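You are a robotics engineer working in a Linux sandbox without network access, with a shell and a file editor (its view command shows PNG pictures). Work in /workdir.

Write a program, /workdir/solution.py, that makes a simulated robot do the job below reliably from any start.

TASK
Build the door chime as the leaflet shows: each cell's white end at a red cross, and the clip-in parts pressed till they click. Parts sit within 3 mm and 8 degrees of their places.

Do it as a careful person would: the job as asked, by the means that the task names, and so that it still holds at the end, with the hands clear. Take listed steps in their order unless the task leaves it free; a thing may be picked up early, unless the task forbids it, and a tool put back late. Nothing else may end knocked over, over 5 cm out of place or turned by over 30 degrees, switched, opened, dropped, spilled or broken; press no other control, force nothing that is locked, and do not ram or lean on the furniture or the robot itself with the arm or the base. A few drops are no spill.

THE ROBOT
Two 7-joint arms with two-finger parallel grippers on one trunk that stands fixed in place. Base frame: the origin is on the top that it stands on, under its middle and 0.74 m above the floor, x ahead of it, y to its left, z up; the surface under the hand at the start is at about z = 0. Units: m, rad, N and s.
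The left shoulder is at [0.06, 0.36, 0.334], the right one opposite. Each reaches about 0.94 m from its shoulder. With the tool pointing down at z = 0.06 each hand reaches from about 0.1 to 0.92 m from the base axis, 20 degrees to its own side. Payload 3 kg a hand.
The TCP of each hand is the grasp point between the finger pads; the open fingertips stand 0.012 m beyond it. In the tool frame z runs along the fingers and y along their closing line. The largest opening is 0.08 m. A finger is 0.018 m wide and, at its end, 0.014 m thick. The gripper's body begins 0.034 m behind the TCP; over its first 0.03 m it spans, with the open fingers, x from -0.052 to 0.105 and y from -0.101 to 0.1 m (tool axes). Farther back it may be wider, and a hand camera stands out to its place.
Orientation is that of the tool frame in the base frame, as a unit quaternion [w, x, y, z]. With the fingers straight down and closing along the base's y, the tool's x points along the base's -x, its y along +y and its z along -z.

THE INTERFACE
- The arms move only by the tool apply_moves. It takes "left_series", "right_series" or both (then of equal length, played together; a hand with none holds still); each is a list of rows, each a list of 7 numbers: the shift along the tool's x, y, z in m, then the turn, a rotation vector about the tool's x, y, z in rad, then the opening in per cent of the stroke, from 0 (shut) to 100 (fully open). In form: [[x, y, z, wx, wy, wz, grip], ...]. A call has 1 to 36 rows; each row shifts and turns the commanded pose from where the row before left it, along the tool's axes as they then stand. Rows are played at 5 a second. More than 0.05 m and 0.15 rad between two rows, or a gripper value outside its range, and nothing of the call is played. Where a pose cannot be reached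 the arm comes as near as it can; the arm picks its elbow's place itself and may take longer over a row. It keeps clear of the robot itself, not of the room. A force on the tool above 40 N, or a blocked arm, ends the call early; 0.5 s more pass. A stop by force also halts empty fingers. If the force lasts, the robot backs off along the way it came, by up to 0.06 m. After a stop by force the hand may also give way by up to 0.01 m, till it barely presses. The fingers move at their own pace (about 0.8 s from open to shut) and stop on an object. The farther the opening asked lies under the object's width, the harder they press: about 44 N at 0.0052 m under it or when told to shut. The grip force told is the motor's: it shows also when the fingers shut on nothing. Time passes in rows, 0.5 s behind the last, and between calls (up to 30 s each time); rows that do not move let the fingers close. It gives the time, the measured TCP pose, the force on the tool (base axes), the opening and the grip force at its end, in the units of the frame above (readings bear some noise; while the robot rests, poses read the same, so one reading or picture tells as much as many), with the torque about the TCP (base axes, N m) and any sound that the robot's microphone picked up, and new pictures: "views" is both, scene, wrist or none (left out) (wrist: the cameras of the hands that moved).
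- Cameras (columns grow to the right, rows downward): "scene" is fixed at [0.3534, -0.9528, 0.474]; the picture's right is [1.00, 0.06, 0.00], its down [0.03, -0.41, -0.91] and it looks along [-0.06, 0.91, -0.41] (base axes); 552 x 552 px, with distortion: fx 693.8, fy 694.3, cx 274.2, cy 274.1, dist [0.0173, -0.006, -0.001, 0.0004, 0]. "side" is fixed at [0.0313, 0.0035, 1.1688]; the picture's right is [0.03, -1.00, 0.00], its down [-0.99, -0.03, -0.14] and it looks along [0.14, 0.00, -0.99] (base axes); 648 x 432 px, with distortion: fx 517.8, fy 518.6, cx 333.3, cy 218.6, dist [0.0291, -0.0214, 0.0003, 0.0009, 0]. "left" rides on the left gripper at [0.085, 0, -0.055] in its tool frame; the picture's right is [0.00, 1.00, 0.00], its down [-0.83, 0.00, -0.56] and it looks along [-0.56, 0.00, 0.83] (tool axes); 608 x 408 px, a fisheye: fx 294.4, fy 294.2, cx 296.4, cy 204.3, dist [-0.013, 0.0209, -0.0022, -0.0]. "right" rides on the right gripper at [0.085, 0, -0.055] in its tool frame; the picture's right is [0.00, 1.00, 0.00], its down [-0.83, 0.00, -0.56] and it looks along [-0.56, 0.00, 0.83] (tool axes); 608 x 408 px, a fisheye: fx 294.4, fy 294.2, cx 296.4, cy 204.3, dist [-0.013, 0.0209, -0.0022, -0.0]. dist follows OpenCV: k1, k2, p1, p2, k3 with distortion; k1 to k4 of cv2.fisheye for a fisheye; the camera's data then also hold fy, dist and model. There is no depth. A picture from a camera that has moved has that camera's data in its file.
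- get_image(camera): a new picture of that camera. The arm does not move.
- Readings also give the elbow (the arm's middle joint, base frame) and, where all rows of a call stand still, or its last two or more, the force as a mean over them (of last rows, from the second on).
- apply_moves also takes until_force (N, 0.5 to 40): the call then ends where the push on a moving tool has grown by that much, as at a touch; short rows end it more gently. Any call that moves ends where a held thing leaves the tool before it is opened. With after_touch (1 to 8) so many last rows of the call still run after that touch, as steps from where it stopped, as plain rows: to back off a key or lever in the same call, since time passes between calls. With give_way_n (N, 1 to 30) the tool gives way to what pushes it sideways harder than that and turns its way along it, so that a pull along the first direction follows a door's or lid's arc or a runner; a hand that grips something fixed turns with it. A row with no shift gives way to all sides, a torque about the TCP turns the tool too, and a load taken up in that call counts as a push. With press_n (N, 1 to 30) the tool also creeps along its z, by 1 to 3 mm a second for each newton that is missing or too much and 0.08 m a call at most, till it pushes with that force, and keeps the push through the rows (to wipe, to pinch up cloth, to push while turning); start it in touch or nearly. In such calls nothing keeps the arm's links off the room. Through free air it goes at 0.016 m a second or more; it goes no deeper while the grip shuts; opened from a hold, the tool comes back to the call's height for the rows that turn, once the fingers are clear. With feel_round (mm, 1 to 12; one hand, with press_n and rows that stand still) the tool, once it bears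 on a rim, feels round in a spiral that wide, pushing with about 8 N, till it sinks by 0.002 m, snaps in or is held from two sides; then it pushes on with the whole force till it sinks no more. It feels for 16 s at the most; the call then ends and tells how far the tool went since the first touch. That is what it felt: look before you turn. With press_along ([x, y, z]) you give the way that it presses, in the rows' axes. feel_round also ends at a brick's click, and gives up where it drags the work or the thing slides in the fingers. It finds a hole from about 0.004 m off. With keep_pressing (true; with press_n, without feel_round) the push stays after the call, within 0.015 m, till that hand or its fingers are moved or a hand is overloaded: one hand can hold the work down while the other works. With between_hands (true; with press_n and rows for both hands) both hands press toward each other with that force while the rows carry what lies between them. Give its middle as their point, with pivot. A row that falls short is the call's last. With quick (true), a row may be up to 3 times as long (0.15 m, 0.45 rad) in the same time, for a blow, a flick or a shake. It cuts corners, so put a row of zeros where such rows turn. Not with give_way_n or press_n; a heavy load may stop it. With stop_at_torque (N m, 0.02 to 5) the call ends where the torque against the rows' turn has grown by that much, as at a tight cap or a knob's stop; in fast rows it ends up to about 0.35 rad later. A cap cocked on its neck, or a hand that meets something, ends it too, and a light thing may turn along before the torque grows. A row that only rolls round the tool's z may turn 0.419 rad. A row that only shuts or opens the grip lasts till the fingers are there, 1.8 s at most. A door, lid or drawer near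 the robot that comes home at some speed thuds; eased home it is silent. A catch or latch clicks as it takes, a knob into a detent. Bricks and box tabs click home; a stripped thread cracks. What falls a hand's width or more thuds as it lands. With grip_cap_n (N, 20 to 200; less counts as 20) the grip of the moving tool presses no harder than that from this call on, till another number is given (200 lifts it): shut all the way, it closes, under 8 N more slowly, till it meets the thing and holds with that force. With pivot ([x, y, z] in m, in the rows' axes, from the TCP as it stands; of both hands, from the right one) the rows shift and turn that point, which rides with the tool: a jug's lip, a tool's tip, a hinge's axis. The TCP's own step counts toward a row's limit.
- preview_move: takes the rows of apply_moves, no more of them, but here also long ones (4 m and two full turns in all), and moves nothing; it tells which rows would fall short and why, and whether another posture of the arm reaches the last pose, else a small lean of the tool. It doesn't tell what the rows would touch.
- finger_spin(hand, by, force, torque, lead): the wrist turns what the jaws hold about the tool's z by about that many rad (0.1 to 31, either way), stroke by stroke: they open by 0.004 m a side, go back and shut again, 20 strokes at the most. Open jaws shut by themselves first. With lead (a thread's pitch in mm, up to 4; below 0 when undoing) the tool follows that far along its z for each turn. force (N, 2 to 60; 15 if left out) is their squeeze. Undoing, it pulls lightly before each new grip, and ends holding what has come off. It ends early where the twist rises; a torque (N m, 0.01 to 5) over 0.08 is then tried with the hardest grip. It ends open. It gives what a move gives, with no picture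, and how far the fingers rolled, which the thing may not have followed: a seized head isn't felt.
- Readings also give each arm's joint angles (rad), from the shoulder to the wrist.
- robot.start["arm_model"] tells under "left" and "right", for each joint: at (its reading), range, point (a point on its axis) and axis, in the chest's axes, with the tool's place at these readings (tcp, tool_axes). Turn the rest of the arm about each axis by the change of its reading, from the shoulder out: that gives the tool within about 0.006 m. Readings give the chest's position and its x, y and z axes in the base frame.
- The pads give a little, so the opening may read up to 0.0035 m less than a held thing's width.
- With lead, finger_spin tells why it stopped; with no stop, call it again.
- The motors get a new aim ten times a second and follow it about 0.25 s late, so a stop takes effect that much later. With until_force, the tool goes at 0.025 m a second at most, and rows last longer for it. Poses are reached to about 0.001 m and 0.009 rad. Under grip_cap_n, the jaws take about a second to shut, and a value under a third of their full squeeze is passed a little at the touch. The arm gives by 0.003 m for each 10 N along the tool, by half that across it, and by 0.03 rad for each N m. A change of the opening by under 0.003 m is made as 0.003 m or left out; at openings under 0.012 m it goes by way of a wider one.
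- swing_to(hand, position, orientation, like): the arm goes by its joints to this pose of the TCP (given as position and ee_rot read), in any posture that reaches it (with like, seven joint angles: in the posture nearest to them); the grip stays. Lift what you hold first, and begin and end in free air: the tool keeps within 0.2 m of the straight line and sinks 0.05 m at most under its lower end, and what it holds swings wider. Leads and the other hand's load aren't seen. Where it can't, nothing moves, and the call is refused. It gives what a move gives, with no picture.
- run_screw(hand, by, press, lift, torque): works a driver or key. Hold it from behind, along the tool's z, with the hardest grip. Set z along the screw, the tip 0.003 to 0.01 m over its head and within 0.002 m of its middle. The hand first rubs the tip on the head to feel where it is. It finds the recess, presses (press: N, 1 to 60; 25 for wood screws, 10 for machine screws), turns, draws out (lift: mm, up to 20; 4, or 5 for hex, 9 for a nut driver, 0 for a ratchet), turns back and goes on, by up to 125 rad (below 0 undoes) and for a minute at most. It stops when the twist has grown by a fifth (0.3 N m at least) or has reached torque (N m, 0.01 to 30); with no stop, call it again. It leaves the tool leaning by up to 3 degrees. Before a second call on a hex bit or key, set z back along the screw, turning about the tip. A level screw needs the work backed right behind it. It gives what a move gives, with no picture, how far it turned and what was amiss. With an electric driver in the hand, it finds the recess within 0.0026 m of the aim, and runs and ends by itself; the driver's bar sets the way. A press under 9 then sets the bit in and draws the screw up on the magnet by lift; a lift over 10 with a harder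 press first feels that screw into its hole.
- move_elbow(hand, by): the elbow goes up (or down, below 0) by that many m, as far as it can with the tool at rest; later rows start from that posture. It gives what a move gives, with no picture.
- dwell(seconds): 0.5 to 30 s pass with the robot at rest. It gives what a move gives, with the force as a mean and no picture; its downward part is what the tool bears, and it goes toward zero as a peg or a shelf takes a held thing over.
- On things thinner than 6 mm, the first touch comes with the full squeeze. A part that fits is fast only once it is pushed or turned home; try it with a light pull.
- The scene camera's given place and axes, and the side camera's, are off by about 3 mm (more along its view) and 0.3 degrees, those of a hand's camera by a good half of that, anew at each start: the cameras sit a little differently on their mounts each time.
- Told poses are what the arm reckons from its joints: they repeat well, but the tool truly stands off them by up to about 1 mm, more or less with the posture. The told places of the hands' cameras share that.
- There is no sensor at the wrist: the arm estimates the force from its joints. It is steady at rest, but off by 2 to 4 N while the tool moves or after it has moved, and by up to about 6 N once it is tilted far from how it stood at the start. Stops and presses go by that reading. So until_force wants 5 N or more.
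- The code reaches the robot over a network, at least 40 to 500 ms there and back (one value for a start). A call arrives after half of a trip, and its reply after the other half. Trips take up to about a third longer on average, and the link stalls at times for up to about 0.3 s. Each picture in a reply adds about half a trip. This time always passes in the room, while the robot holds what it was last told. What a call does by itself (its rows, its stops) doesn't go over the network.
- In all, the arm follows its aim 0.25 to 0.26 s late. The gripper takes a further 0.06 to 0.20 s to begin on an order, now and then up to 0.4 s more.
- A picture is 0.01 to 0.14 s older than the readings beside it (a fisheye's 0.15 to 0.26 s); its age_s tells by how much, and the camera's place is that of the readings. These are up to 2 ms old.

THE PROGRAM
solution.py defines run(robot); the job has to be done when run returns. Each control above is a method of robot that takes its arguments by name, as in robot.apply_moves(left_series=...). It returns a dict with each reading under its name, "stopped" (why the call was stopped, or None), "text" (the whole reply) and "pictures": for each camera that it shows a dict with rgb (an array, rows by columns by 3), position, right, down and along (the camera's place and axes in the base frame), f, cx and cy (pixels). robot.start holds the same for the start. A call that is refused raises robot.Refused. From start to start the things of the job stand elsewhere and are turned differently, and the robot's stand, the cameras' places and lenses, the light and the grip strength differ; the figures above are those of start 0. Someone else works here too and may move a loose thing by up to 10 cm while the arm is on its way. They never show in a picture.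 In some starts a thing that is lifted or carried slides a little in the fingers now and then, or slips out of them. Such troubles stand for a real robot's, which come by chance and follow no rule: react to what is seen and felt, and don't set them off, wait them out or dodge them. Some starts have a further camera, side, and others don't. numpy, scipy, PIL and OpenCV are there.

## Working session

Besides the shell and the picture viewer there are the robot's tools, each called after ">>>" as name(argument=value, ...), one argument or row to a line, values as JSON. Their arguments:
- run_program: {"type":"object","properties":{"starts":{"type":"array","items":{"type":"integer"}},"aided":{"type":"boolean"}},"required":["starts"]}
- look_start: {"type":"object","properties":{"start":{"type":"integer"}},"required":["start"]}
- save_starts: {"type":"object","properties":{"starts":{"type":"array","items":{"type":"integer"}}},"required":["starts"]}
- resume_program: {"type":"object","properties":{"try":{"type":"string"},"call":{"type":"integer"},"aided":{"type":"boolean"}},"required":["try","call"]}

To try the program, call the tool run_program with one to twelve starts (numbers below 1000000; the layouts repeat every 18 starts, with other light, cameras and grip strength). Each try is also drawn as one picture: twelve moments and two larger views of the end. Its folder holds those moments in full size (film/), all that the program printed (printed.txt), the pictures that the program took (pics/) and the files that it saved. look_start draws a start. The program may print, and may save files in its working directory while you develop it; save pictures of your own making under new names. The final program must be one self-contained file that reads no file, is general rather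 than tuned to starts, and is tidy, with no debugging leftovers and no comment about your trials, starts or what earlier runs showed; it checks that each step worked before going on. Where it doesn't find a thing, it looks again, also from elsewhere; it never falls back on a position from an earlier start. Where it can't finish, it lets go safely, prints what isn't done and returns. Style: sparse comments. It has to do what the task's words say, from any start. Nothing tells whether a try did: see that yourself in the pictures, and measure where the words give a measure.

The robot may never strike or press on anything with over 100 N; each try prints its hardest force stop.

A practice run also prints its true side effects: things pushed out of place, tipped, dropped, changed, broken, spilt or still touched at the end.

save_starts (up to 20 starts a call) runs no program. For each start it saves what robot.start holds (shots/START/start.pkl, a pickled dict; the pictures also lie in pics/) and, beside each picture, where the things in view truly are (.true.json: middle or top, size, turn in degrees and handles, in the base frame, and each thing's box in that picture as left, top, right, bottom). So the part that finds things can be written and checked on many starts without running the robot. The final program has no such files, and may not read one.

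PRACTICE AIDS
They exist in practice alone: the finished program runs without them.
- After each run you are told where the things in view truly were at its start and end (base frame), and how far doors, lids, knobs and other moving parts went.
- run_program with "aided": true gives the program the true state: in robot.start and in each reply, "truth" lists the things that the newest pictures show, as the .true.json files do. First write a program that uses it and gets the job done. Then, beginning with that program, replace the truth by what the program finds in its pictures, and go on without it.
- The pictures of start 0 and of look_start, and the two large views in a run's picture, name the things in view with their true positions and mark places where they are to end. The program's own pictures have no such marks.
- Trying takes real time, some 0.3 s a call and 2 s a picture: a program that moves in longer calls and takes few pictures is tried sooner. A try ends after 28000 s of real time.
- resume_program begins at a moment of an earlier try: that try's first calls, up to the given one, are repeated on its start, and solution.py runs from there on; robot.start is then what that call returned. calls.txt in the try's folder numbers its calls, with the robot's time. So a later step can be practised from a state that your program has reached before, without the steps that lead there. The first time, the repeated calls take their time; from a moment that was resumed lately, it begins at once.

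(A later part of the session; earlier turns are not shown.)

```bash
cd /workdir; cat src/c_view.py src/c_wfind.py
```

```text
# ---------------------------------------------------------------- pictures

def tone(colours):
    """Log colour with the brightness played down, so that shade counts less than paint."""
    logs = np.log(np.maximum(colours, 0) + 14)
    return logs - 0.55 * logs.mean(-1, keepdims=True)


def paint_costs(colours):
    """How unlike each paint the colours are, allowing for any shade from a bright top to a dim side."""
    top, side = tone(SHADES[:, 0]), tone(SHADES[:, 1])
    run = side - top
    away = (tone(colours)[..., None, :] - top).astype(np.float32)
    share = np.clip(np.sum(away * run, -1) / (np.sum(run ** 2, -1) + 1e-9), -0.4, 1.4)
    costs = np.linalg.norm(away - share[..., None] * run, axis=-1)
    costs[..., UNKNOWN] = 0.3
    return costs


def balanced(image):
    red, green, blue = np.log(image[::4, ::4].reshape(-1, 3) + 1).T
    wood = (green > 3.8) & (np.abs(red - green - 0.27) < 0.2) & (np.abs(green - blue - 0.5) < 0.25)
    if wood.sum() < 200:
        return image
    return image * (SHADES[WOOD, 0] / np.median(image[::4, ::4].reshape(-1, 3)[wood], 0)).astype(np.float32)


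class View:
    """One picture from a hand's fisheye camera."""

    def __init__(self, picture, opening, mount):
        self.image = balanced(picture["rgb"].astype(np.float32))
        self.focal = np.array([picture["f"], picture["fy"]])
        self.centre = np.array([picture["cx"], picture["cy"]])
        self.dist = np.array(picture["dist"], float)
        axes = Rotation.from_matrix(np.c_[picture["right"], picture["down"], picture["along"]]).as_matrix()
        self.tool = frame(picture["position"], axes) @ inverse(CAMERA)
        self.hand, self.mount, self.paints = hand_shape(opening), mount, None

    @property
    def pose(self):
        return self.tool @ self.mount

    def bend(self, angle):
        return angle * np.polyval(np.r_[self.dist[::-1], 1], angle ** 2)

    def project(self, points):
        local = apply(inverse(self.pose), points)
        radius = np.linalg.norm(local[..., :2], axis=-1) + 1e-12
        scale = self.bend(np.arctan2(radius, local[..., 2])) / radius
        return self.centre + self.focal * local[..., :2] * scale[..., None]

    def rays(self, pixels):
        flat = (pixels - self.centre) / self.focal
        radius = np.linalg.norm(flat, axis=-1) + 1e-12
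        angle = radius.copy()
        for _ in range(4):
            angle -= self.bend(angle) - radius
        return np.concatenate([flat * (np.sin(angle) / radius)[..., None], np.cos(angle)[..., None]], -1) @ self.pose[:3, :3].T

    def covers(self, pixels, border=3):
        size = np.array(self.image.shape[1::-1])
        return (np.all((pixels > border) & (pixels < size - 1 - border), -1)
                & (np.linalg.norm((pixels - self.centre) / self.focal, axis=-1) < 1.0))

    def sample(self, pixels, image=None):
        grid = pixels.astype(np.float32).reshape(len(pixels), -1, 2)
        colours = cv2.remap(self.image if image is None else image, grid, None, cv2.INTER_CUBIC, borderMode=cv2.BORDER_REPLICATE)
        return colours.reshape(*pixels.shape[:-1], -1)

    def render(self, rays, scene):
        """Depth, paint and colour of what each ray meets: the table, the hand, or one of the scene's (shape, pose)."""
        origin = self.pose[:3, 3]
        depth = origin[2] / np.maximum(-rays[:, 2], 1e-6)
        paint, rise = np.where(depth < 1.0, WOOD, UNKNOWN), np.ones(len(rays))
        for shape, pose in scene + [(self.hand, self.tool)]:
            reach, face = shape.cast(apply(inverse(pose), origin), rays @ pose[:3, :3])
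            nearer = reach < depth + 8 * MM * (paint == WOOD)
            depth[nearer], paint[nearer], rise[nearer] = reach[nearer], shape.paint[face[nearer]], shape.planes[face[nearer], :3] @ pose[2, :3]
        return depth, paint, shaded(paint, rise)

    def render_over(self, rays, shape, pose, behind):
        """Draws one more shape into a rendering; also tells which rays meet it."""
        depth, paint, colour = behind
        reach, face = shape.cast(apply(inverse(pose), self.pose[:3, 3]), rays @ pose[:3, :3])
        met = reach < depth + np.where(paint == UNKNOWN, 0, 4 * MM)
        own = shaded(shape.paint[face], shape.planes[face, :3] @ pose[2, :3])
        return np.where(met, reach, np.inf), np.where(met, shape.paint[face], paint), np.where(met[:, None], own, colour), met


def shaded(paint, rise):
    return SHADES[paint, 1] + (SHADES[paint, 0] - SHADES[paint, 1]) * np.clip(rise, 0, 1)[:, None]


class Outline:
    """The edges of a shape that a view should show, and where the picture has them."""

    def __init__(self, view, shape, pose, others, spacing=4.0):
        self.view = view
        origin = view.pose[:3, 3]
        pixel = np.linalg.norm(apply(pose, shape.middle) - origin) / view.focal[0]
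        points, runs = shape.edge_points(spacing * pixel)
        keep = view.covers(view.project(apply(pose, points)), 6)
        points, runs = points[keep], runs[keep]
        rays = apply(pose, points) - origin
        across = unit(np.cross(runs @ pose[:3, :3].T, rays))
        behind = view.render(unit(rays), others)
        sides = [view.render_over(unit(rays + across * side * 2e-5), shape, pose, behind) for side in (1, -1)]
        (depth_a, paint_a, colour_a, met_a), (depth_b, paint_b, colour_b, met_b) = sides
        points = points + across @ pose[:3, :3] * BEVEL * (1.0 * met_a - met_b)[:, None]
        contrast = tone(colour_a) - tone(colour_b)
        keep = np.abs(np.minimum(depth_a, depth_b) - np.linalg.norm(rays, axis=1)) < 1.2 * MM
        keep &= (np.linalg.norm(contrast, axis=1) > 0.2) & (paint_a != UNKNOWN) & (paint_b != UNKNOWN)
        self.points, self.fold, self.contrast = points[keep], (paint_a == paint_b)[keep], unit(contrast[keep])
        here = apply(pose, self.points)
        run = unit(view.project(here + runs[keep] @ pose[:3, :3].T * 1e-4) - view.project(here))
        self.normals = run[:, ::-1] * [1, -1]
        self.normals *= np.sign(np.sum(self.normals * (view.project(here + across[keep] * 1e-4) - view.project(here)), 1))[:, None]

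    def search(self, pose, reach):
        """Looks along each normal, up to reach pixels, for the strongest step of the expected kind."""
        start = self.view.project(apply(pose, self.points))
        self.found, self.strength = start, np.zeros(len(start))
        if not len(start):
            return
        offsets = np.arange(-reach - 1.5, reach + 1.6, 0.5)
        line = start[:, None] + self.normals[:, None] * offsets[:, None]
        run = self.normals[:, None, ::-1] * [1, -1]
        colours = sum(self.view.sample(line + run * side) for side in (-1, 0, 1)) / 3
        offsets = offsets[2:-2]
        change = tone(colours[:, 4:]) - tone(colours[:, :-4])
        likeness = np.clip(np.einsum("nkc,nc->nk", unit(change), self.contrast) * 2, 0, 1)
        light = 130 * (np.maximum(colours, 0) / 130) ** 1.5
        slope = np.linalg.norm(light[:, 4:] - light[:, :-4], axis=2)
        middle = slope[:, 1:-1]
        peak = (middle >= slope[:, :-2]) & (middle > slope[:, 2:])
        worth = peak * np.sqrt(middle * np.linalg.norm(change, axis=2)[:, 1:-1]) * likeness[:, 1:-1]
        best = np.argmax(worth * np.exp(-0.5 * (offsets[1:-1] / reach) ** 2), 1)
        rows = np.arange(len(best))
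        before, top, after = (slope[rows, best + k] for k in range(3))
        offset = offsets[best + 1] + 0.25 * (after - before) / np.maximum(2 * top - before - after, 1e-6) * (worth[rows, best] > 0)
        self.found = start + self.normals * offset[:, None]
        self.strength = np.clip((worth[rows, best] - 0.4) / 1.6, 0, 1) * np.where(self.fold, 0.5, 1)

    def misfit(self, pose):
        return np.sum((self.view.project(apply(pose, self.points)) - self.found) * self.normals, 1)


def robust_step(misfits, count, weights, scale, pull, sigma):
    """One Gauss-Newton step for misfits(step) in pixels; pull +- sigma is what the step should be otherwise."""
    now = misfits(np.zeros(count))
    slopes = np.stack([(misfits(step) - now) / 1e-5 for step in np.eye(count) * 1e-5], 1)
    step = np.zeros(count)
    for _ in range(4):
        weight = weights / (1 + ((now + slopes @ step) / scale) ** 2) ** 2 / scale ** 2
        normal = slopes.T @ (slopes * weight[:, None]) + np.diag(sigma ** -2.0)
        step = np.linalg.solve(normal, pull / sigma ** 2 - slopes.T @ (weight * now))
    return step


def fit(views, shape, pose, others, sigma, reaches=(6, 3, 2), axes=np.eye(3)):
    """Refines a pose on the pictures' edges. sigma: how far it may shift along and turn about the given axes.

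    Returns the pose, and the share of the expected edges that the pictures show."""
    start, basis, sigma = pose, np.kron(np.eye(2), axes), np.array(sigma, float)
    for reach in reaches:
        outlines = [Outline(view, shape, pose, others) for view in views]
        for _ in range(2):
            for outline in outlines:
                outline.search(pose, reach)
            weights = np.concatenate([outline.strength for outline in outlines])
            if len(weights) < 8:
                return pose, 0.0

            def misfits(step):
                return np.concatenate([outline.misfit(nudged(pose, basis @ step)) for outline in outlines])
            pull = basis.T @ step_between(pose, start)
            pose = nudged(pose, basis @ robust_step(misfits, 6, weights, reach / 2, pull, sigma))
    plain = ~np.concatenate([outline.fold for outline in outlines])
    shown = (np.abs(misfits(np.zeros(6))) < 1) * np.minimum(2 * weights, 1)
    return pose, float(shown[plain].sum() / max(plain.sum(), 8))


# ---------------------------------------------------------------- finding things

ON_TABLE = (8 * MM, 8 * MM, 0.7 * MM, 0.003, 0.003, 0.2)
ASKEW = (8 * MM, 8 * MM, 6 * MM, 0.3, 0.3, 0.3)
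CHART_STEP = 2 * MM
CHART = np.stack(np.meshgrid(np.arange(0, 0.95, CHART_STEP), np.arange(-0.9, 0.9, CHART_STEP), indexing="ij"), -1)


def paint_map(view, scene):
    """The paint that each pixel seems to have, and the paint that the scene would show there."""
    height, width = view.image.shape[:2]
    pixels = np.stack(np.meshgrid(np.arange(1, width, 4) + 0.5, np.arange(1, height, 4) + 0.5), -1)
    expected = view.render(view.rays(pixels.reshape(-1, 2)), scene)[1].reshape(pixels.shape[:2]) * view.covers(pixels)
    if view.paints is None:
        view.paints = paint_costs(cv2.GaussianBlur(view.image, (0, 0), 0.8)).argmin(-1).astype(np.uint8)
    return view.paints, cv2.resize(expected.astype(np.uint8), (width, height), interpolation=cv2.INTER_NEAREST)


def blobs(view, kind, paints, expected):
    """Points at the height of a lying part under the patches of its paint that the scene doesn't account for."""
    accounted = cv2.dilate(np.isin(expected, (UNKNOWN, kind.paint)).astype(np.uint8), np.ones((5, 5), np.uint8))
    mask = cv2.morphologyEx(((paints == kind.paint) & (accounted == 0)).astype(np.uint8), cv2.MORPH_OPEN, np.ones((3, 3), np.uint8))
    _, _, stats, centres = cv2.connectedComponentsWithStats(mask)
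    places = []
    for area, ray in zip(stats[1:, cv2.CC_STAT_AREA], view.rays(centres[1:])):
        distance = (view.pose[2, 3] - 0.015) / max(-ray[2], 1e-3)
        faces = 4 * kind.body.prod() / kind.body
        if distance < 0.65 and 0.25 * faces.min() < area * (distance / view.focal[0]) ** 2 < 2.5 * faces.sum():
            places.append(view.pose[:3, 3] + ray * distance)
    return places


class Patch:
    """A square of a view around a place, against which poses of a part are scored."""
    SIZE = 64

    def __init__(self, view, kind, place, others):
        self.view, self.kind = view, kind
        sight = place - view.pose[:3, 3]
        across = unit(np.cross(sight, view.pose[:3, 1]))
        self.steps = np.array([across, np.cross(unit(sight), across)]) * (2.6 * kind.shape.radius + 0.016) / self.SIZE
        self.rays = unit(sight + (np.indices((self.SIZE, self.SIZE)).reshape(2, -1).T - self.SIZE / 2) @ self.steps)
        self.behind = view.render(self.rays, others)
        pixels = view.project(view.pose[:3, 3] + self.rays)
        colours = view.sample(pixels)
        self.seen = view.covers(pixels) & (self.behind[1] != UNKNOWN)
        cost = paint_costs(colours)[np.arange(len(colours)), self.behind[1]]
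        plain = self.seen & (cost < 0.12)
        light = np.median(colours[plain].sum(1) / self.behind[2][plain].sum(1)) if plain.sum() > 200 else 1.0
        self.tones = tone(colours / np.clip(light, 0.6, 1.3))
        self.background = np.minimum(cost, 0.4)

    def gains(self, colour):
        """For each pixel, how much better that colour explains it than what lies behind the part."""
        return self.seen * (self.background - np.minimum(np.linalg.norm(self.tones - tone(colour), axis=-1), 0.45) + 0.1)

    def gain(self, pose):
        """The summed gain of the part in that pose, and the area that it covers (square m)."""
        _, _, colour, met = self.view.render_over(self.rays, self.kind.shape, pose, self.behind)
        return np.array([self.gains(colour)[met].sum(), self.seen[met].sum()]) * np.sum(self.steps[0] ** 2)

    def slide(self, poses):
        """Shifts each pose level to where it explains the most; returns the gains and the shifted poses."""
        shape, origin, size = self.kind.shape, self.view.pose[:3, 3], self.SIZE
        paints, rises = np.repeat(np.unique(shape.paint), 3), np.tile([0, 0.5, 1], len(np.unique(shape.paint)))
        spectra = np.fft.rfft2(self.gains(shaded(paints, rises)[:, None]).reshape(-1, size, size))
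        shifts = (np.indices((size, size)).reshape(2, -1).T + size // 2) % size - size // 2
        found = []
        for pose in poses:
            depth, face = shape.cast(apply(inverse(pose), origin), self.rays @ pose[:3, :3])
            rise = np.round(2 * np.clip(shape.planes[face, :3] @ pose[2, :3], 0, 1)) / 2
            masks = np.isfinite(depth) & (shape.paint[face] == paints[:, None]) & (rise == rises[:, None])
            gains = np.fft.irfft2((spectra * np.fft.rfft2(masks.reshape(-1, size, size)).conj()).sum(0)).ravel()
            best = np.argmax(np.where(np.linalg.norm(shifts, axis=1) < size / 4, gains, -np.inf))
            sight = apply(pose, self.kind.centre) - origin
            moved = sight + shifts[best] @ self.steps
            found.append((gains[best], shifted(pose, moved * sight[2] / moved[2] - sight)))
        return found


class Sighting:
    """A fitted pose of a part. worth: colour evidence; quality: share of edges found; lead: its lead over other poses."""

    def __init__(self, kind, pose, patches, others, sigma, reaches=(5, 3, 2)):
        self.pose, self.quality = fit([patch.view for patch in patches], kind.shape, pose, others, sigma, reaches)
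        gain, area = sum(patch.gain(self.pose) for patch in patches)
        self.match, self.worth, self.lead = gain / max(area, 1e-9), gain * (1 + self.quality), 1.0

    def good(self):
        return self.quality > 0.5 and self.match > 0.1


def turn_between(kind, first, second):
    """The least turn between two poses of a part, leaving out what its symmetry hides."""
    if kind is CELL:
        return np.arccos(np.clip(first[:3, 0] @ second[:3, 0], -1, 1))
    if kind in (STRAP, SHORT_BAR, LONG_BAR):
        return np.arccos(np.clip(np.abs(np.sum(first[:3, :3] * second[:3, :3], 0)).min(), 0, 1))
    return min(gap(first @ twin, second)[1] for twin in kind.twins)


def identify(views, kind, place, others, floor=0.0, sigma=ON_TABLE, rests=None):
    """Tries every way in which the part can lie at that place; the last view leads."""
    patches = [Patch(view, kind, place, others) for view in views]
    guesses = []
    for up in rests or kind.rests:
        found = patches[-1].slide([kind.resting(up, yaw, place, floor) for yaw in np.arange(0, 360, 10) * DEG])
        gains = np.array([gain for gain, _ in found])
        guesses += [found[peak] for peak in np.flatnonzero((gains >= np.roll(gains, 1)) & (gains > np.roll(gains, -1)))]
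    guesses.sort(key=lambda guess: -guess[0])
    sightings = []
    for gain, pose in guesses:
        if len(sightings) < 8 and gain > 0.6 * guesses[0][0] and all(turn_between(kind, pose, s.pose) > 0.3 for s in sightings):
            sightings.append(Sighting(kind, pose, patches, others, sigma))
    if not sightings:
        return None
    best = max(sightings, key=lambda sighting: sighting.worth)
    rivals = [sighting.worth for sighting in sightings if turn_between(kind, sighting.pose, best.pose) > 0.5]
    best.lead = 1 - max(rivals, default=0) / max(best.worth, 1e-9)
    return best
```

```bash
cd /workdir; cat src/d_arm.py src/e_room.py src/f_move.py src/g_grips.py
```

```text
# ---------------------------------------------------------------- the arms' kinematics

LINKS = [frame((length, -np.sin(twist) * offset, np.cos(twist) * offset), rot(twist * EX)) for length, offset, twist in zip(
    (0, 0, 0, 0.0825, -0.0825, 0, 0.088), (0.334, 0, 0.316, 0, 0.384, 0, 0), np.array([0, -1, 1, 1, -1, 1, 1]) * np.pi / 2)]
FLANGE = frame((0, 0, 0.207), rot(np.pi * EZ))
ZERO = np.array([0, 0, 0, 0, 0, np.pi, 0])
DOWN = np.diag([-1.0, 1.0, -1.0])


def spun(angles):
    """Turns about z, as poses."""
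    poses = np.zeros(np.shape(angles) + (4, 4)) + np.eye(4)
    poses[..., 0, 0] = poses[..., 1, 1] = np.cos(angles)
    poses[..., 1, 0], poses[..., 0, 1] = np.sin(angles), -np.sin(angles)
    return poses


class Chain:
    """One arm's joints. Angles are those of the link table; readings() gives them as the robot counts them."""

    def __init__(self, side, model):
        mirror = 1 if side == "right" else -1
        self.base = frame((0.06, -0.36 * mirror, 0))
        self.signs = np.array([mirror, 1, mirror, -1, mirror, -1, mirror])
        self.low, self.high = np.sort(self.angles(np.transpose(model["range"])), 0)

    def angles(self, readings):
        return ZERO + self.signs * np.asarray(readings)

    def readings(self, angles):
        return ((angles - ZERO) * self.signs).tolist()

    def links(self, angles):
        """The poses of the seven links and of the tool."""
        pose, poses, turns = self.base, [], spun(angles)
        for joint, link in enumerate(LINKS):
            pose = pose @ link @ turns[..., joint, :, :]
            poses.append(pose)
        return np.stack(poses + [pose @ FLANGE], -3)

    def slack(self, angles):
        return np.minimum(angles - self.low, self.high - angles).min(-1)

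    def postures(self, tool, count=72):
        """All postures that reach a pose of the tool, sampled over the last joint."""
        q7 = np.tile(np.linspace(self.low[6], self.high[6], count), 2)
        wrist = inverse(self.base) @ tool @ inverse(FLANGE) @ spun(-q7) @ inverse(LINKS[6])
        back = np.einsum("nij,ni->nj", wrist[:, :3, :3], LINKS[0][:3, 3] - wrist[:, :3, 3])
        upper, fore = np.hypot(0.316, 0.0825), np.hypot(0.384, 0.0825)
        with np.errstate(invalid="ignore"):
            inner = np.arccos((upper ** 2 + fore ** 2 - np.sum(back ** 2, 1)) / (2 * upper * fore))
            q4 = inner - np.pi - np.arctan2(0.0825, 0.316) - np.arctan2(0.0825, 0.384)
            forearm = LINKS[2] @ LINKS[3] @ spun(q4) @ LINKS[4]
            shoulder = -np.einsum("nij,ni->nj", forearm[:, :3, :3], forearm[:, :3, 3])
            q6 = np.arctan2(back[:, 0], back[:, 1]) + np.repeat([1, -1], count) * np.arccos(shoulder[:, 2] / np.hypot(*back.T[:2]))
        q6 = (q6 - self.low[5]) % (2 * np.pi) + self.low[5]
        seen = np.einsum("nij,nj->ni", (LINKS[5] @ spun(q6))[:, :3, :3], back) * shoulder[:, :1]
        q5 = -np.arctan2(seen[:, 1], seen[:, 0])
        rest = LINKS[3] @ spun(q4) @ LINKS[4] @ spun(q5) @ LINKS[5] @ spun(q6)
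        axes = wrist[:, :3, :3] @ rest[:, :3, :3].transpose(0, 2, 1)
        angles = np.vstack([np.c_[np.arctan2(way * axes[:, 1, 2], way * axes[:, 0, 2]), way * np.arccos(np.clip(axes[:, 2, 2], -1, 1)),
                                  np.arctan2(way * axes[:, 2, 1], -way * axes[:, 2, 0]), q4, q5, q6, q7] for way in (1, -1)])
        return angles[self.slack(angles) > 0]

    def follow(self, angles, tool):
        """The nearest postures that reach a pose close by."""
        for _ in range(3):
            poses = self.links(angles)
            here, axes = poses[:, 7], poses[:, :7, :3, 2]
            slopes = np.concatenate([np.cross(axes, here[:, None, :3, 3] - poses[:, :7, :3, 3]), axes], 2)
            miss = np.c_[tool[:3, 3] - here[:, :3, 3], 0.5 * np.cross(here[:, :3, :3], tool[None, :3, :3], axis=1).sum(2)]
            pull = np.linalg.solve(slopes.transpose(0, 2, 1) @ slopes + 1e-4 * np.eye(6), miss[..., None])
            angles = angles + (slopes @ pull)[..., 0]
        return angles


# ---------------------------------------------------------------- keeping clear of things

class Boxes:
    """Oriented boxes: their centres, their axes (as rows) and their half sizes."""

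    def __init__(self, centres, axes, halves):
        self.centres, self.axes, self.halves = centres, axes, halves

    @staticmethod
    def around(bounds, pose=np.eye(4), margin=0.0):
        bounds = np.array(bounds, float).reshape(-1, 2, 3)
        return Boxes(apply(pose, bounds.mean(1)), np.tile(pose[:3, :3].T, (len(bounds), 1, 1)), np.ptp(bounds, axis=1) / 2 + margin)

    def __add__(self, other):
        return Boxes(np.r_[self.centres, other.centres], np.r_[self.axes, other.axes], np.r_[self.halves, other.halves])

    def __getitem__(self, which):
        return Boxes(self.centres[which], self.axes[which], self.halves[which])

    def carried(self, poses):
        """The boxes at each of the poses, one set after the other."""
        turns = poses[:, :3, :3].transpose(0, 2, 1)
        return Boxes((self.centres @ turns + poses[:, None, :3, 3]).reshape(-1, 3),
                     (self.axes @ turns[:, None]).reshape(-1, 3, 3), np.tile(self.halves, (len(poses), 1)))

    def distances(self, points):
        local = points @ self.axes.reshape(-1, 3).T - np.einsum("mij,mj->mi", self.axes, self.centres).ravel()
        return np.linalg.norm(np.maximum(np.abs(local).reshape(len(points), -1, 3) - self.halves, 0), axis=-1)

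    def lowest(self, up=EZ):
        return self.centres @ up - np.sum(np.abs(self.axes @ up) * self.halves, 1)

    def gaps(self, other):
        """For each box, a lower bound on its distance from the other boxes, up to 4 cm."""
        gaps = np.full(len(self.centres), 0.04)
        near = other.distances(self.centres) - np.linalg.norm(self.halves, axis=1)[:, None] < 0.04
        mine, theirs = np.nonzero(near)
        a, b = self[mine], other[theirs]
        axes = np.concatenate([a.axes, b.axes, unit(np.cross(a.axes[:, :, None], b.axes[:, None]) + 1e-6).reshape(-1, 9, 3)], 1)
        reach = sum(np.abs(axes @ boxes.axes.transpose(0, 2, 1)) @ boxes.halves[..., None] for boxes in (a, b))
        np.minimum.at(gaps, mine, (np.abs(axes @ (b.centres - a.centres)[..., None]) - reach).max(1)[:, 0])
        return gaps


def hand_boxes(opening):
    half = opening / 2 / MM
    bounds = [((-30, -104, -105), (30, 104, -34)), ((-52, -18, -82), (0, 18, -44)),
              ((0, -20, -88), (75, 20, -55)), ((70, -22, -85), (99, 22, -49))]
    for side in (1, -1):
        for width, inner, outer, back, tip in ((9, 0, 14.2, 4, 12.3), (9.5, 0, 17, -3, 4), (11, 0, 22, -13, -3), (12, 3, 29, -34, -13)):
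            bounds.append(((-width, side * (half + inner), back), (width, side * (half + outer), tip)))
    return Boxes.around(np.array(bounds) * MM)


# The arm as spheres: link (from the shoulder out), place on that link, radius.
SPHERES = np.array([
    (0, 0, -80, 0, 62), (0, 0, -30, 0, 62), (0, 0, 0, -120, 62), (0, 0, 0, -170, 62),
    (1, 0, 0, 30, 62), (1, 0, 0, 80, 62), (1, 0, -120, 0, 62), (1, 0, -170, 0, 62),
    (2, 0, 0, -60, 55), (2, 0, 0, -100, 62), (2, 80, 60, 0, 57), (2, 80, 20, 0, 57),
    (3, 0, 0, 20, 57), (3, 0, 0, 60, 57), (3, -80, 95, 0, 62), (3, -80, 60, 0, 57),
    (4, 0, 0, -220, 62), (4, 0, 50, -180, 52), (4, 0, 80, -130, 38), (4, 0, 88, -70, 38), (4, 0, 35, 0, 58), (4, 0, 75, 0, 58),
    (5, 0, 0, 0, 60), (5, 85, 30, 0, 52), (5, 85, -10, 0, 52), (6, 0, 0, 75, 48), (6, 42, 42, 80, 28), (6, 42, -42, 80, 28)])
SPHERE_LINKS, RADII = SPHERES[:, 0], SPHERES[:, 4] * MM
TRUNK = Boxes.around([((-0.15, -0.035, 0), (0.072, 0.035, 0.11)), ((-0.05, -0.05, 0), (0.05, 0.05, 0.07)),
                      ((-0.03, -0.03, 0), (0.03, 0.03, 1.2))]
                     + [((-0.1, y - 0.095, 0), (0.13, y + 0.095, 0.14)) for y in (0.36, -0.36)])


def spheres(links):
    links = links[:, SPHERE_LINKS]
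    return np.einsum("nsij,sj->nsi", links[..., :3, :3], SPHERES[:, 1:4] * MM) + links[..., :3, 3]


class Room:
    """What one arm has to keep clear of: small things in detail and in bulk, large things, and the other arm."""

    def __init__(self, chain, detail, bulk, large, other_links):
        self.chain, self.other = chain, spheres(other_links[None])[0]
        large = large + TRUNK + hand_boxes(0.08)[:4].carried(other_links[None, 7])
        large = Boxes(large.centres, large.axes, large.halves + 8 * MM)
        self.detail, self.bulk = detail + large, bulk + large

    def tool_gaps(self, tools, boxes):
        boxes = boxes.carried(tools)
        return np.minimum(boxes.gaps(self.detail), boxes.lowest()).reshape(len(tools), -1).min(1)

    def arm_gaps(self, angles, hand):
        """The room that the arm's links have, less a margin, for each posture."""
        links = self.chain.links(angles)
        centres, count = spheres(links), len(angles)
        outer, inner = SPHERE_LINKS >= 2, SPHERE_LINKS <= 1
        moving = centres[:, outer]
        things = np.minimum(self.bulk.distances(moving.reshape(-1, 3)).min(1).reshape(count, -1), moving[..., 2]) - RADII[outer]
        other = np.linalg.norm(centres[:, 4:, None] - self.other, axis=-1) - RADII[4:, None] - RADII - 0.02
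        own = np.linalg.norm(centres[:, -10:, None] - centres[:, None, inner], axis=-1) - RADII[-10:, None] - RADII[inner]
        around = np.concatenate([centres[:, inner], np.broadcast_to(self.other, centres.shape)], 1)
        local = (around - links[:, None, 7, :3, 3]) @ links[:, 7, :3, :3]
        tool = hand.distances(local.reshape(-1, 3)).min(1).reshape(count, -1) - np.r_[RADII[inner], RADII + 0.02]
        return np.min([gaps.reshape(count, -1).min(1) for gaps in (things, other, own, tool)], 0) - 0.008


# ---------------------------------------------------------------- moving an arm

SLACK = 0.07
HOME = np.array([0, -0.45, 0, -2.35, 0, 1.9, 0])


class Trouble(Exception):
    """A step did not go as planned."""


def line(start, end, step=0.015, turn=0.07, extra_roll=0.0, bulge=(0, 0, 0), ease=False):
    """Poses from start (left out) to end; the roll about the tool's z may go the long way round."""
    *_, z, w = Rotation.from_matrix(start[:3, :3].T @ end[:3, :3]).as_quat(canonical=True)
    roll = 2 * np.arctan2(z, w) + extra_roll
    lean = Rotation.from_matrix(start[:3, :3].T @ end[:3, :3] @ rot(-roll * EZ)).as_rotvec()
    shift = end[:3, 3] - start[:3, 3]
    length = max((np.linalg.norm(shift) + 4 * np.linalg.norm(bulge)) / step, np.hypot(np.linalg.norm(lean), roll) / turn)
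    count = int(length * (1.6 if ease else 1)) + 1
    shares = np.arange(1, count + 1) / count
    if ease:
        shares = (1 - np.cos(np.pi * shares)) / 2
    poses = np.tile(np.eye(4), (count, 1, 1))
    poses[:, :3, :3] = start[:3, :3] @ rot(np.outer(shares, lean)) @ rot(np.outer(shares, roll * EZ))
    poses[:, :3, 3] = start[:3, 3] + np.outer(shares, shift) + np.outer(4 * shares * (1 - shares), bulge)
    return poses


def trace(room, starts, poses, hand):
    """Follows the poses from each posture, as the robot's controller does; tells how many poses each one gets through."""
    chain, angles, path = room.chain, starts, []
    for pose in poses:
        angles = chain.follow(angles, pose)
        path.append(angles)
    path = np.stack(path, 1)
    fine = (chain.slack(path) > SLACK) & (np.abs(np.diff(path, axis=1, prepend=starts[:, None])).max(2) < 0.3) & (path[..., 3] < -0.7)
    fine = np.logical_and.accumulate(fine, 1)
    if fine.any():
        fine[fine] = room.arm_gaps(path[fine], hand) > 0
    return path, np.logical_and.accumulate(fine, 1).sum(1)


def entries(room, goal, rise, hand, near=HOME):
    """Postures above the goal, by at least the rise, from which the arm can go straight down to it."""
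    chain = room.chain
    angles = chain.postures(goal)
    angles = angles[chain.slack(angles) > SLACK + 0.05]
    if len(angles):
        gaps = room.arm_gaps(angles, hand)
        costs = (np.abs(angles - near) + np.abs(angles - HOME) * [1, 0, 2, 0, 1, 0, 0.3]).sum(1)
        costs -= 8 * np.minimum(chain.slack(angles), 0.3) + 80 * np.minimum(gaps, 0.04)
        angles = angles[gaps > 0.004][np.argsort(costs[gaps > 0.004])[:48:3]]
    if not len(angles):
        return []
    poses = line(goal, shifted(goal, (rise + 0.09) * EZ))
    poses = poses[:np.argmin(np.r_[room.tool_gaps(poses, hand) > 0, False])]
    needed = max(np.sum(poses[:, 2, 3] < goal[2, 3] + rise), 1)
    if len(poses) < max(needed, 1):
        return []
    path, counts = trace(room, angles, poses, hand)
    return [postures[count - 1] for postures, count in zip(path, counts) if count >= needed]


def joint_route(room, start, goals, hand, load):
    """Postures to swing through, found by growing trees from both ends."""
    chain, random = room.chain, np.random.default_rng(0)
    margin = min(0.03, 0.8 * room.tool_gaps(chain.links(np.array([start, goals[0]]))[:, 7], load).min())
    least = min(0, room.arm_gaps(start[None], hand)[0] - 0.002)

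    def free(first, second):
        path = np.linspace(first, second, int(np.abs(second - first).max() / 0.05) + 2)
        return room.arm_gaps(path, hand).min() > least and room.tool_gaps(chain.links(path)[:, 7], load).min() > margin

    for goal in goals[:4]:
        if free(start, goal):
            return [goal]
    trees = [[[start]], [[goal] for goal in goals[:4]]]
    for attempt in range(600):
        side = attempt % 2
        branch = trees[side][int(random.random() ** 2 * len(trees[side]))]
        aim = np.where(random.random(7) < 0.5, HOME, trees[1 - side][0][0]) + random.normal(0, 0.4, 7)
        via = np.clip(branch[-1] + random.uniform(0, 0.7, 7) * (aim - branch[-1]), chain.low + 0.2, chain.high - 0.2)
        if not free(branch[-1], via):
            continue
        trees[side].append(branch + [via])
        for other in sorted(trees[1 - side], key=lambda other: np.abs(other[-1] - via).max())[:2]:
            if free(via, other[-1]):
                route = branch + [via] + other[::-1]
                return (route[::-1] if side else route)[1:]
    return None


class Arm:
    """One arm: its readings, its camera, and moves that keep clear of a room."""

    def __init__(self, robot, side):
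        self.robot, self.side = robot, side
        self.chain = Chain(side, robot.start["arm_model"][side])
        self.mount = CAMERA
        self.grip, self.held = 100.0, None
        self.take(robot.start)

    def take(self, reply):
        def reading(name):
            return np.array(reply[f"{self.side}_{name}"], float)
        self.pose = frame(reading("position"), Rotation.from_quat(np.roll(reading("ee_rot"), -1)).as_matrix())
        self.angles, self.width, self.force = self.chain.angles(reading("joint angles")), float(reading("width")), reading("ft_force")
        return reply

    def links(self):
        return self.chain.links(self.angles)

    def boxes(self):
        """The hand, and the hand with what it holds."""
        hand = hand_boxes(self.width)
        return hand, hand + Boxes.around(self.held.kind.shape.bounds, self.held.in_hand) if self.held else hand

    def play(self, poses, rest=0, **options):
        """Takes the tool through the poses, then stands still for some rows; ends at the first stop."""
        rows, last = [], self.pose
        for pose in poses:
            rows.append([*step_between(np.eye(4), inverse(last) @ pose).tolist(), self.grip])
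            last = pose
        rows += rest * [[0.0] * 6 + [self.grip]]
        for first in range(0, len(rows), 36):
            reply = self.take(self.robot.apply_moves(**{f"{self.side}_series": rows[first:first + 36]}, **options))
            if reply["stopped"]:
                break
        return reply

    def glide(self, poses, rest=0):
        reply = self.play(poses, rest)
        if reply["stopped"]:
            raise Trouble(f"the {self.side} arm stopped: {reply['stopped']}")

    def shift(self, by, rest=0):
        self.glide(line(self.pose, shifted(self.pose, by), 0.025, ease=True), rest)

    def open_to(self, width):
        self.grip = float(np.clip(width / 0.08 * 100, 0, 100))
        return self.play([], rest=1)

    def swing(self, angles):
        for posture in np.linspace(self.angles, angles, int(np.abs(angles - self.angles).max() / 0.9) + 2)[1:]:
            tool = self.chain.links(posture)[7]
            try:
                reply = self.take(self.robot.swing_to(
                    hand=self.side, position=tool[:3, 3].tolist(), like=self.chain.readings(posture),
                    orientation=np.roll(Rotation.from_matrix(tool[:3, :3]).as_quat(), 1).tolist()))
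            except self.robot.Refused as refusal:
                raise Trouble(f"the {self.side} arm cannot swing there: {refusal}") from None
            if reply["stopped"]:
                raise Trouble(f"the {self.side} arm stopped: {reply['stopped']}")

    def straight_way(self, room, hover, goal):
        """Poses that lead to the hover without a change of posture, and leave the way down to the goal open."""
        hand, load = self.boxes()
        margin = min(0.015, 0.8 * room.tool_gaps(np.array([self.pose, hover]), load).min())
        outward = unit(((self.pose[:3, 3] + hover[:3, 3]) / 2 - self.chain.base[:3, 3]) * [1, 1, 0])
        for bulge in (0 * EZ, 0.04 * EZ, 0.1 * EZ + 0.04 * outward, 0.05 * EZ + 0.12 * outward):
            for extra_roll in (0, 2 * np.pi, -2 * np.pi):
                poses = line(self.pose, hover, 0.045, 0.14, extra_roll, bulge, ease=True)
                if len(poses) > 72 or room.tool_gaps(poses, load).min() <= margin:
                    continue
                whole = np.concatenate([poses, line(hover, goal)])
                if trace(room, self.angles[None], whole, hand)[1][0] == len(whole):
                    return poses
        return None

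    def travel(self, room, goal, rise=0.0):
        """Goes to a pose the rise above the goal, in a posture from which the goal can be reached."""
        hover = shifted(goal, rise * EZ)
        hand, load = self.boxes()
        for _ in range(3):
            way = self.straight_way(room, hover, goal)
            if way is not None:
                return self.glide(way, rest=2)
            goals = entries(room, goal, rise, hand, self.angles)
            if not goals:
                break
            upward = line(self.pose, shifted(self.pose, np.clip(0.19 - self.pose[2, 3], 0, 0.1) * EZ))
            count = min(trace(room, self.angles[None], upward, hand)[1][0], np.argmin(np.r_[room.tool_gaps(upward, load) > 0, False]))
            if count > 1:
                self.shift(upward[count - 1, :3, 3] - self.pose[:3, 3])
            route = joint_route(room, self.angles, goals, hand, load)
            if route is None:
                break
            for posture in route:
                self.swing(posture)
        raise Trouble(f"no way for the {self.side} arm")


# ---------------------------------------------------------------- ways to hold a part

AXES = [sign * axis for axis in np.eye(3) for sign in (1, -1)]
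PAD = np.stack(np.meshgrid(np.linspace(-8, 8, 7), 0, np.linspace(-4, 11.5, 11)), -1).reshape(-1, 3) * MM


class Grip:
    """A pose of the tool in a part's frame, and the part's width there."""

    def __init__(self, pose, width):
        self.pose, self.width = pose, width
        self.opening = min(width + 0.014, 0.08)


def up_axis(pose):
    return max(AXES, key=lambda axis: pose[2, :3] @ axis)


def tool_axes(closing, back):
    return np.c_[np.cross(back, closing), closing, -back]


def best_hold(kind, closing, back, ups):
    """The grip from that direction with the most pad on the part, the hand clear of the table under each up axis."""
    axes, width = tool_axes(closing, back), 2 * kind.body @ np.abs(closing)
    steps = np.stack(np.meshgrid(np.arange(-14, 15), 0, np.arange(-40, 5)), -1).reshape(-1, 3) * MM
    places = kind.centre + steps @ axes.T
    hand = hand_boxes(min(width + 0.014, 0.08))
    for up in ups:
        places = places[places @ up + hand.lowest(axes.T @ up).min() > (kind.shape.corners @ up).min() + 1.8 * MM]
    overlap = np.all(np.abs(places[:, None] + PAD @ axes.T - kind.centre) <= kind.body, 2).mean(1)
    own = Boxes.around(kind.shape.bounds)
    for index in np.argsort(4 * np.linalg.norm(places - kind.centre, axis=1) - overlap):
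        if overlap[index] < 0.22:
            break
        pose = frame(places[index], axes)
        if hand_boxes(width + 5 * MM).carried(pose[None]).gaps(own).min() > 1.4 * MM:
            return Grip(pose, width)
    return None


@functools.cache
def table_grips(kind, up, new_up):
    """Grips that pick a part up with one axis up and put it down with another; the tool leans between the two."""
    up, new_up, grips = np.array(up), np.array(new_up), []
    leans = (0, 20, -20, 35, -35, 52, -52) if up @ new_up > 0.5 else (35, 55, 45) if up @ new_up > -0.5 else ()
    for lean in np.radians(leans):
        for closing in AXES:
            if abs(closing @ up) + abs(closing @ new_up) < 0.5 and kind.body @ np.abs(closing) < 0.034:
                toward = np.cross(closing, up) if up @ new_up > 0.5 else new_up
                grips.append(best_hold(kind, closing, np.cos(lean) * up + np.sin(lean) * toward, (up, new_up)))
    return [grip for grip in grips if grip]


def turns_needed(kind, up, limit=2):
    if up[2] > 0.5:
        return 0
    if limit == 0 or kind.body @ np.abs(up) > 0.05:
        return 9
    return 1 + min([turns_needed(kind, axis, limit - 1) for axis in AXES
                    if abs(axis @ up) < 0.5 and table_grips(kind, tuple(up), tuple(axis))], default=9)


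def seat_grips(kind):
    """Grips from straight above for putting a part in, the most central first."""
    closing, width = np.eye(3)[kind.seat_axis], 2 * kind.body[kind.seat_axis]
    asides = (0, 3, -3, 5, -5) if kind is MOUNT else (0,)
    return [Grip(frame(kind.seat_height * EZ + aside * MM * np.cross(closing, EZ), tool_axes(sign * closing, EZ)), width)
            for aside in asides for sign in (1, -1)]
```

View /workdir/start0/pics/000_scene.png

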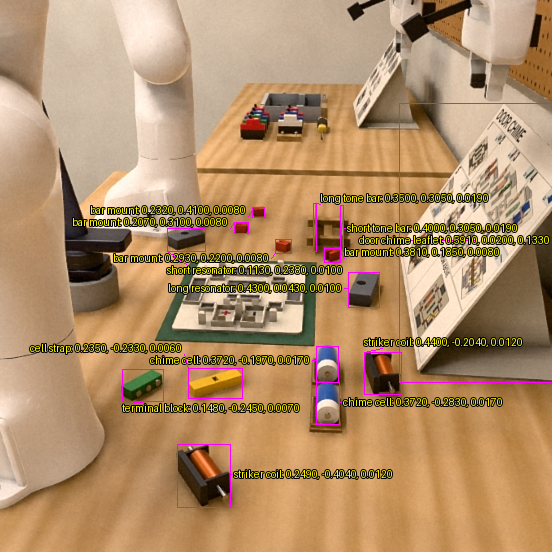

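```bash
cd /workdir; cat dev.py t2.py t3.py truth.py exp/e1.py; ls runs runs/003_start3 runs/006_start3 exp v | head -150
```

```text
import glob,os,pickle,sys
_g={}
def load_src(parts='abcdefgh'):
    code=''.join(open(f).read() for f in sorted(glob.glob('/workdir/src/*.py')) if os.path.basename(f)[0] in parts)
    open('/tmp/S.py','w').write(code)
    sys.path.insert(0,'/tmp'); sys.dont_write_bytecode=True
    import S; return S
S=load_src()
globals().update({k:v for k,v in vars(S).items() if not k.startswith('__')})
def pic(f):
    d=pickle.load(open(f,'rb')); return list(d['pictures'].values())[0]
def save(f,im): cv2.imwrite(f,np.ascontiguousarray(np.clip(im,0,255).astype(np.uint8)[...,::-1]))
def draw(view,items,k=3,centre=None,size=(200,150),gamma=0.8,raw=False):
    """items: (outline,pose)"""
    if centre is None: x0,y0,size=0,0,view.image.shape[1::-1]
    else: x0,y0=int(centre[0]-size[0]/2),int(centre[1]-size[1]/2)
    M=np.array([[k,0,-x0*k+(k-1)/2],[0,k,-y0*k+(k-1)/2]],float)
    im=cv2.warpAffine(view.image,M,(int(size[0]*k),int(size[1]*k)),flags=cv2.INTER_CUBIC)
    im=(255*(np.clip(im,0,255)/255)**gamma).astype(np.uint8)
    for o,pose in items:
        p=view.project(apply(pose,o.points))@M[:,:2].T+M[:,2]
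        ok=np.ones(len(p),bool) if raw else (np.abs(o.misfit(pose))<1)&(o.strength>0.2)
        for q,g in zip(p,ok): cv2.circle(im,(int(q[0]*16),int(q[1]*16)),14,(0,255,255) if g else (255,0,255),-1,cv2.LINE_AA,4)
    return im
def grid(ims,n):
    ims=list(ims)
    while len(ims)%n: ims.append(ims[0]*0)
    return np.vstack([np.hstack(ims[i:i+n]) for i in range(0,len(ims),n)])
np.set_printoptions(precision=2,suppress=True,linewidth=160)
from dev import *
from truth import things
import time
from collections import defaultdict
KN={'bar mount':MOUNT,'striker coil':COIL,'terminal block':TERMINAL,'chime cell':CELL,'cell strap':STRAP,'short resonator':SHORT_RESONATOR,'long resonator':LONG_RESONATOR}
def scene_of(T):
    sc=[]
    for t in T:
        if 'leaflet' in t['name']: R=yawed(t['yaw']*DEG); sc.append((LEAFLET,frame(np.r_[t['centre'][:2],0]-R@[0,.0965,0],R)))
        if 'back plate' in t['name']: sc.append((PLATE,frame(np.r_[t['centre'][:2],PLATE_TOP],yawed(t['yaw']*DEG))))
    return sc
if __name__=='__main__':
  T=things(3); sc=scene_of(T); ims=[]; cols=defaultdict(list)
  for f in sorted(glob.glob('runs/006_start3/p0[1-4]*.pkl')+glob.glob('runs/003_start3/p0[23]*part.pkl')):
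    v=View(pic(f),.08,CAMERA); t0=time.time(); pm=paint_map(v,sc); out=[]
    for n,k in KN.items():
        for p in blobs(v,k,*pm):
            if np.linalg.norm(p-v.pose[:3,3])>0.25: continue
            s=identify([v],k,p,sc,TRAY_FLOOR if k is CELL else 0)
            if s is None: continue
            c=apply(s.pose,k.centre); tt=min((t for t in T if t['name']==n),key=lambda t:np.linalg.norm(np.array(t['centre'])-c))
            up=s.pose[2,:3].round(); yaw=np.degrees(np.arctan2(s.pose[1,2],s.pose[0,2]))
            print(f[5:22],n,'d',round(np.linalg.norm(p-v.pose[:3,3]),2),'err',((c-tt['centre'])*1e3).round(1),'up',up,'yaw',round((yaw-tt['yaw'])%360),'q %.2f m %.2f lead %.2f'%(s.quality,s.match,s.lead),s.good())
    print('   t',round(time.time()-t0,1))
from t2 import *
T=things(3); sc=scene_of(T); ims=[]; cols=defaultdict(list); stat=defaultdict(list); t0=time.time()
OFF={'bar mount':180,'striker coil':0,'terminal block':0,'short resonator':270,'long resonator':270}
for f in sorted(glob.glob('runs/006_start3/p0[1-4]*.pkl')+glob.glob('runs/003_start3/p0[23]*part.pkl')):
    v=View(pic(f),.08,CAMERA)
    for t in T:
        k=KN.get(t['name']); p=np.array(t['centre'])
        if k is None or np.linalg.norm(p-v.pose[:3,3])>0.25 or not v.covers(v.project(p),25) or v.render(unit(p-v.pose[:3,3])[None],[])[1][0]==0: continue
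        if k is COIL and p[1]<-.4 and f>'runs/006_start3/p026': continue
        s=identify([v],k,p+[.005,-.004,0],sc,TRAY_FLOOR if k is CELL else 0)
        if s is None: print(f,k.name,"none",v.project(p)); continue
        c=apply(s.pose,k.centre); yaw=np.degrees(np.arctan2(s.pose[1,2],s.pose[0,2])); e=(yaw-t['yaw']-OFF.get(t['name'],0)+180)%360-180
        ok=np.linalg.norm(c-p)<.005 and s.pose[2,:3]@k.rests[0]>.9 and (abs(e)<8 or t['name'] not in OFF)
        stat[k.name].append([ok,s.quality,s.match,s.lead,(c-p)[2]*1e3])
        if not ok: print(f[5:22],k.name,((c-p)*1e3).round(1),s.pose[2,:3].round(),round(e),'q %.2f m %.2f lead %.2f'%(s.quality,s.match,s.lead))
        else:
            P=Patch(v,k,c,sc); d,pa,col,met=v.render_over(P.rays,k.shape,s.pose,P.behind); rgb=np.exp(P.tones+0.55/0.45*P.tones.mean(1,keepdims=True))-14
            key=np.where(met&P.seen,pa*2+(np.abs(col-SHADES[pa,0]).sum(1)<8),-1); key[(np.abs(col-SHADES[pa,0]).sum(1)>8)&(np.abs(col-SHADES[pa,1]).sum(1)>8)]=-1
            for u in np.unique(key[key>=0]):
                m=cv2.erode((key==u).reshape(64,64).astype(np.uint8),np.ones((2,2),np.uint8)).ravel()>0
                if m.sum()>5: cols[(PAINTS[u//2],u%2)].append(np.median(rgb[m],0))
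for n,l in stat.items(): l=np.array(l); g=l[l[:,0]>0]; print(n,len(g),len(l),'min',g[:,1:].min(0),'med',np.median(g[:,1:],0))
for k in sorted(cols): print(k,len(cols[k]),np.median(cols[k],0).round(),np.percentile(np.array(cols[k]).mean(1),[10,90]).round())
print(time.time()-t0)
import json,glob
def things(s):
    out={}
    for f in glob.glob(f'shots/{s}/pics/*.true.json'):
        for t in json.load(open(f))['things']:
            out[(t['name'],tuple(t['centre']))]=t
    return sorted(out.values(),key=lambda t:t['name'])
if __name__=='__main__':
    from collections import defaultdict
    D=defaultdict(list)
    for s in range(18):
        for t in things(s): D[t['name']].append((s,t))
    for n,l in D.items():
        print(n,set(tuple(t['size']) for s,t in l),set((t['tilt'],tuple(t['foot_top_z'])) for s,t in l), len(l))
        print('   ',' '.join(f"{s}:({t['centre'][0]:.2f},{t['centre'][1]:.2f},{t['yaw']:.0f})" for s,t in l))


def quat(R):
    return np.roll(Rotation.from_matrix(R).as_quat(), 1).tolist()


def run(robot):
    np.set_printoptions(precision=3, suppress=True, linewidth=170)
    c = Chain('left', robot.start['arm_model']['left'])
    q0 = c.angles(robot.start['left_joint angles']); t0 = 0
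    rng = np.random.default_rng(1)
    tests = [((0.4, 0.4, 0.25), 0, 0, 0.0), ((0.4, 0.4, 0.25), 0, 0, 0.8), ((0.4, 0.4, 0.25), 0, 0, -0.8), ((0.4, 0.4, 0.25), 170, 0, 3.0), ((0.4, 0.4, 0.25), -100, 0, -1.9),
             ((0.15, 0.1, 0.25), 0, -40, 0), ((0.2, 0.62, 0.25), 60, -40, 0), ((0.4, 0.2, 0.25), 0, 50, 0), ((0.4, 0.2, 0.25), 180, 50, 3), ((0.4, 0.2, 0.25), 180, -30, 3),((0.4, 0.2, 0.26), 180, -30, 3)]
    for p, yaw, pitch, q7 in tests:
        T = frame(p, rot(yaw * DEG * EZ) @ rot(pitch * DEG * EY) @ DOWN)
        Q = c.postures(T); Q = Q[c.slack(Q) > 0.1]; Q = Q[np.abs(Q[:, 0]) < 2.0]
        if not len(Q): print('none', p); continue
        q = Q[np.argmin(np.abs(Q[:, 6] - q7) * 5 + np.abs(Q - q0).sum(1) * 0.3)]
        L = c.links(np.linspace(q0, q, 30))[:, 7, :3, 3]
        dev = np.linalg.norm(np.cross(L - L[0], unit(L[-1] - L[0])), axis=1).max()
        print('want', q, 'dq', np.abs(q - q0).max().round(2), 'dev', dev.round(3), 'sink', (min(L[0, 2], L[-1, 2]) - L[:, 2].min()).round(3), 'len', np.linalg.norm(np.diff(L, axis=0), axis=1).sum().round(2))
        try:
            r = robot.swing_to(hand='left', position=list(p), orientation=quat(T[:3, :3]), like=c.readings(q))
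        except robot.Refused as e:
            print('refused', e); continue
        q1 = c.angles(r['left_joint angles'])
        print('  got-want', q1 - q, 'pos err', (np.array(r['left_position']) - p) * 1000, 'dt', r['clock'] - t0, r['stopped'], '|', r['text'][:200].split('\n')[0])
        q0, t0 = q1, r['clock']
    print(r['text'])
exp:
e1.py

runs:
002_start10
003_start3
005_start3
006_start3
007_start3

runs/003_start3:
calls.txt
film
film.png
p000_all.pkl
p001_leaf.pkl
p002_leaf.pkl
p003_leaf.pkl
p004_leaf.pkl
p005_leaf.pkl
p006_leaf.pkl
p007_leaf.pkl
p008_leaf.pkl
p009_leaf.pkl
p010_leaf.pkl
p011_leaf.pkl
p012_leaf.pkl
p013_plate.pkl
p014_plate.pkl
p015_plate.pkl
p016_plate.pkl
p017_plate.pkl
p018_plate.pkl
p019_plate.pkl
p020_part.pkl
p021_part.pkl
p022_part.pkl
p023_part.pkl
p024_part.pkl
p025_part.pkl
p026_part.pkl
p027_part.pkl
p028_part.pkl
p029_part.pkl
p030_part.pkl
pics
printed.txt
solution.py

runs/006_start3:
calls.txt
film
film.png
p000_plate.pkl
p001_plate.pkl
p002_plate.pkl
p003_plate.pkl
p004_plate.pkl
p005_plate.pkl
p006_plate.pkl
p007_plate.pkl
p008_plate.pkl
p009_plate.pkl
p010_plate.pkl
p011_plate.pkl
p012_plate.pkl
p013_low.pkl
p014_low.pkl
p015_low.pkl
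p016_strap.pkl
p017_strap.pkl
p018_cell.pkl
p019_cell.pkl
p020_cell.pkl
p021_cell.pkl
p022_term.pkl
p023_term.pkl
p024_term.pkl
p025_term.pkl
p026_coil.pkl
p027_coil.pkl
p028_coil.pkl
p029_coil.pkl
p030_sres.pkl
p031_sres.pkl
p032_sres.pkl
p033_sres.pkl
p034_rack.pkl
p035_rack.pkl
p036_rack.pkl
p037_rack.pkl
p038_mount.pkl
p039_mount.pkl
p040_mount.pkl
p041_mount.pkl
p042_lres.pkl
p043_lres.pkl
p044_lres.pkl
p045_lres.pkl
p046_post.pkl
p047_post.pkl
p048_post.pkl
pics
printed.txt
solution.py

v:
a.png
b.png
f.png
h.png
items.pkl
l0.png
l1.png
l2.png
l3.png
l3s.png
p0.png
p1.png
p2.png
side0.png
side1.png
side2.png
```

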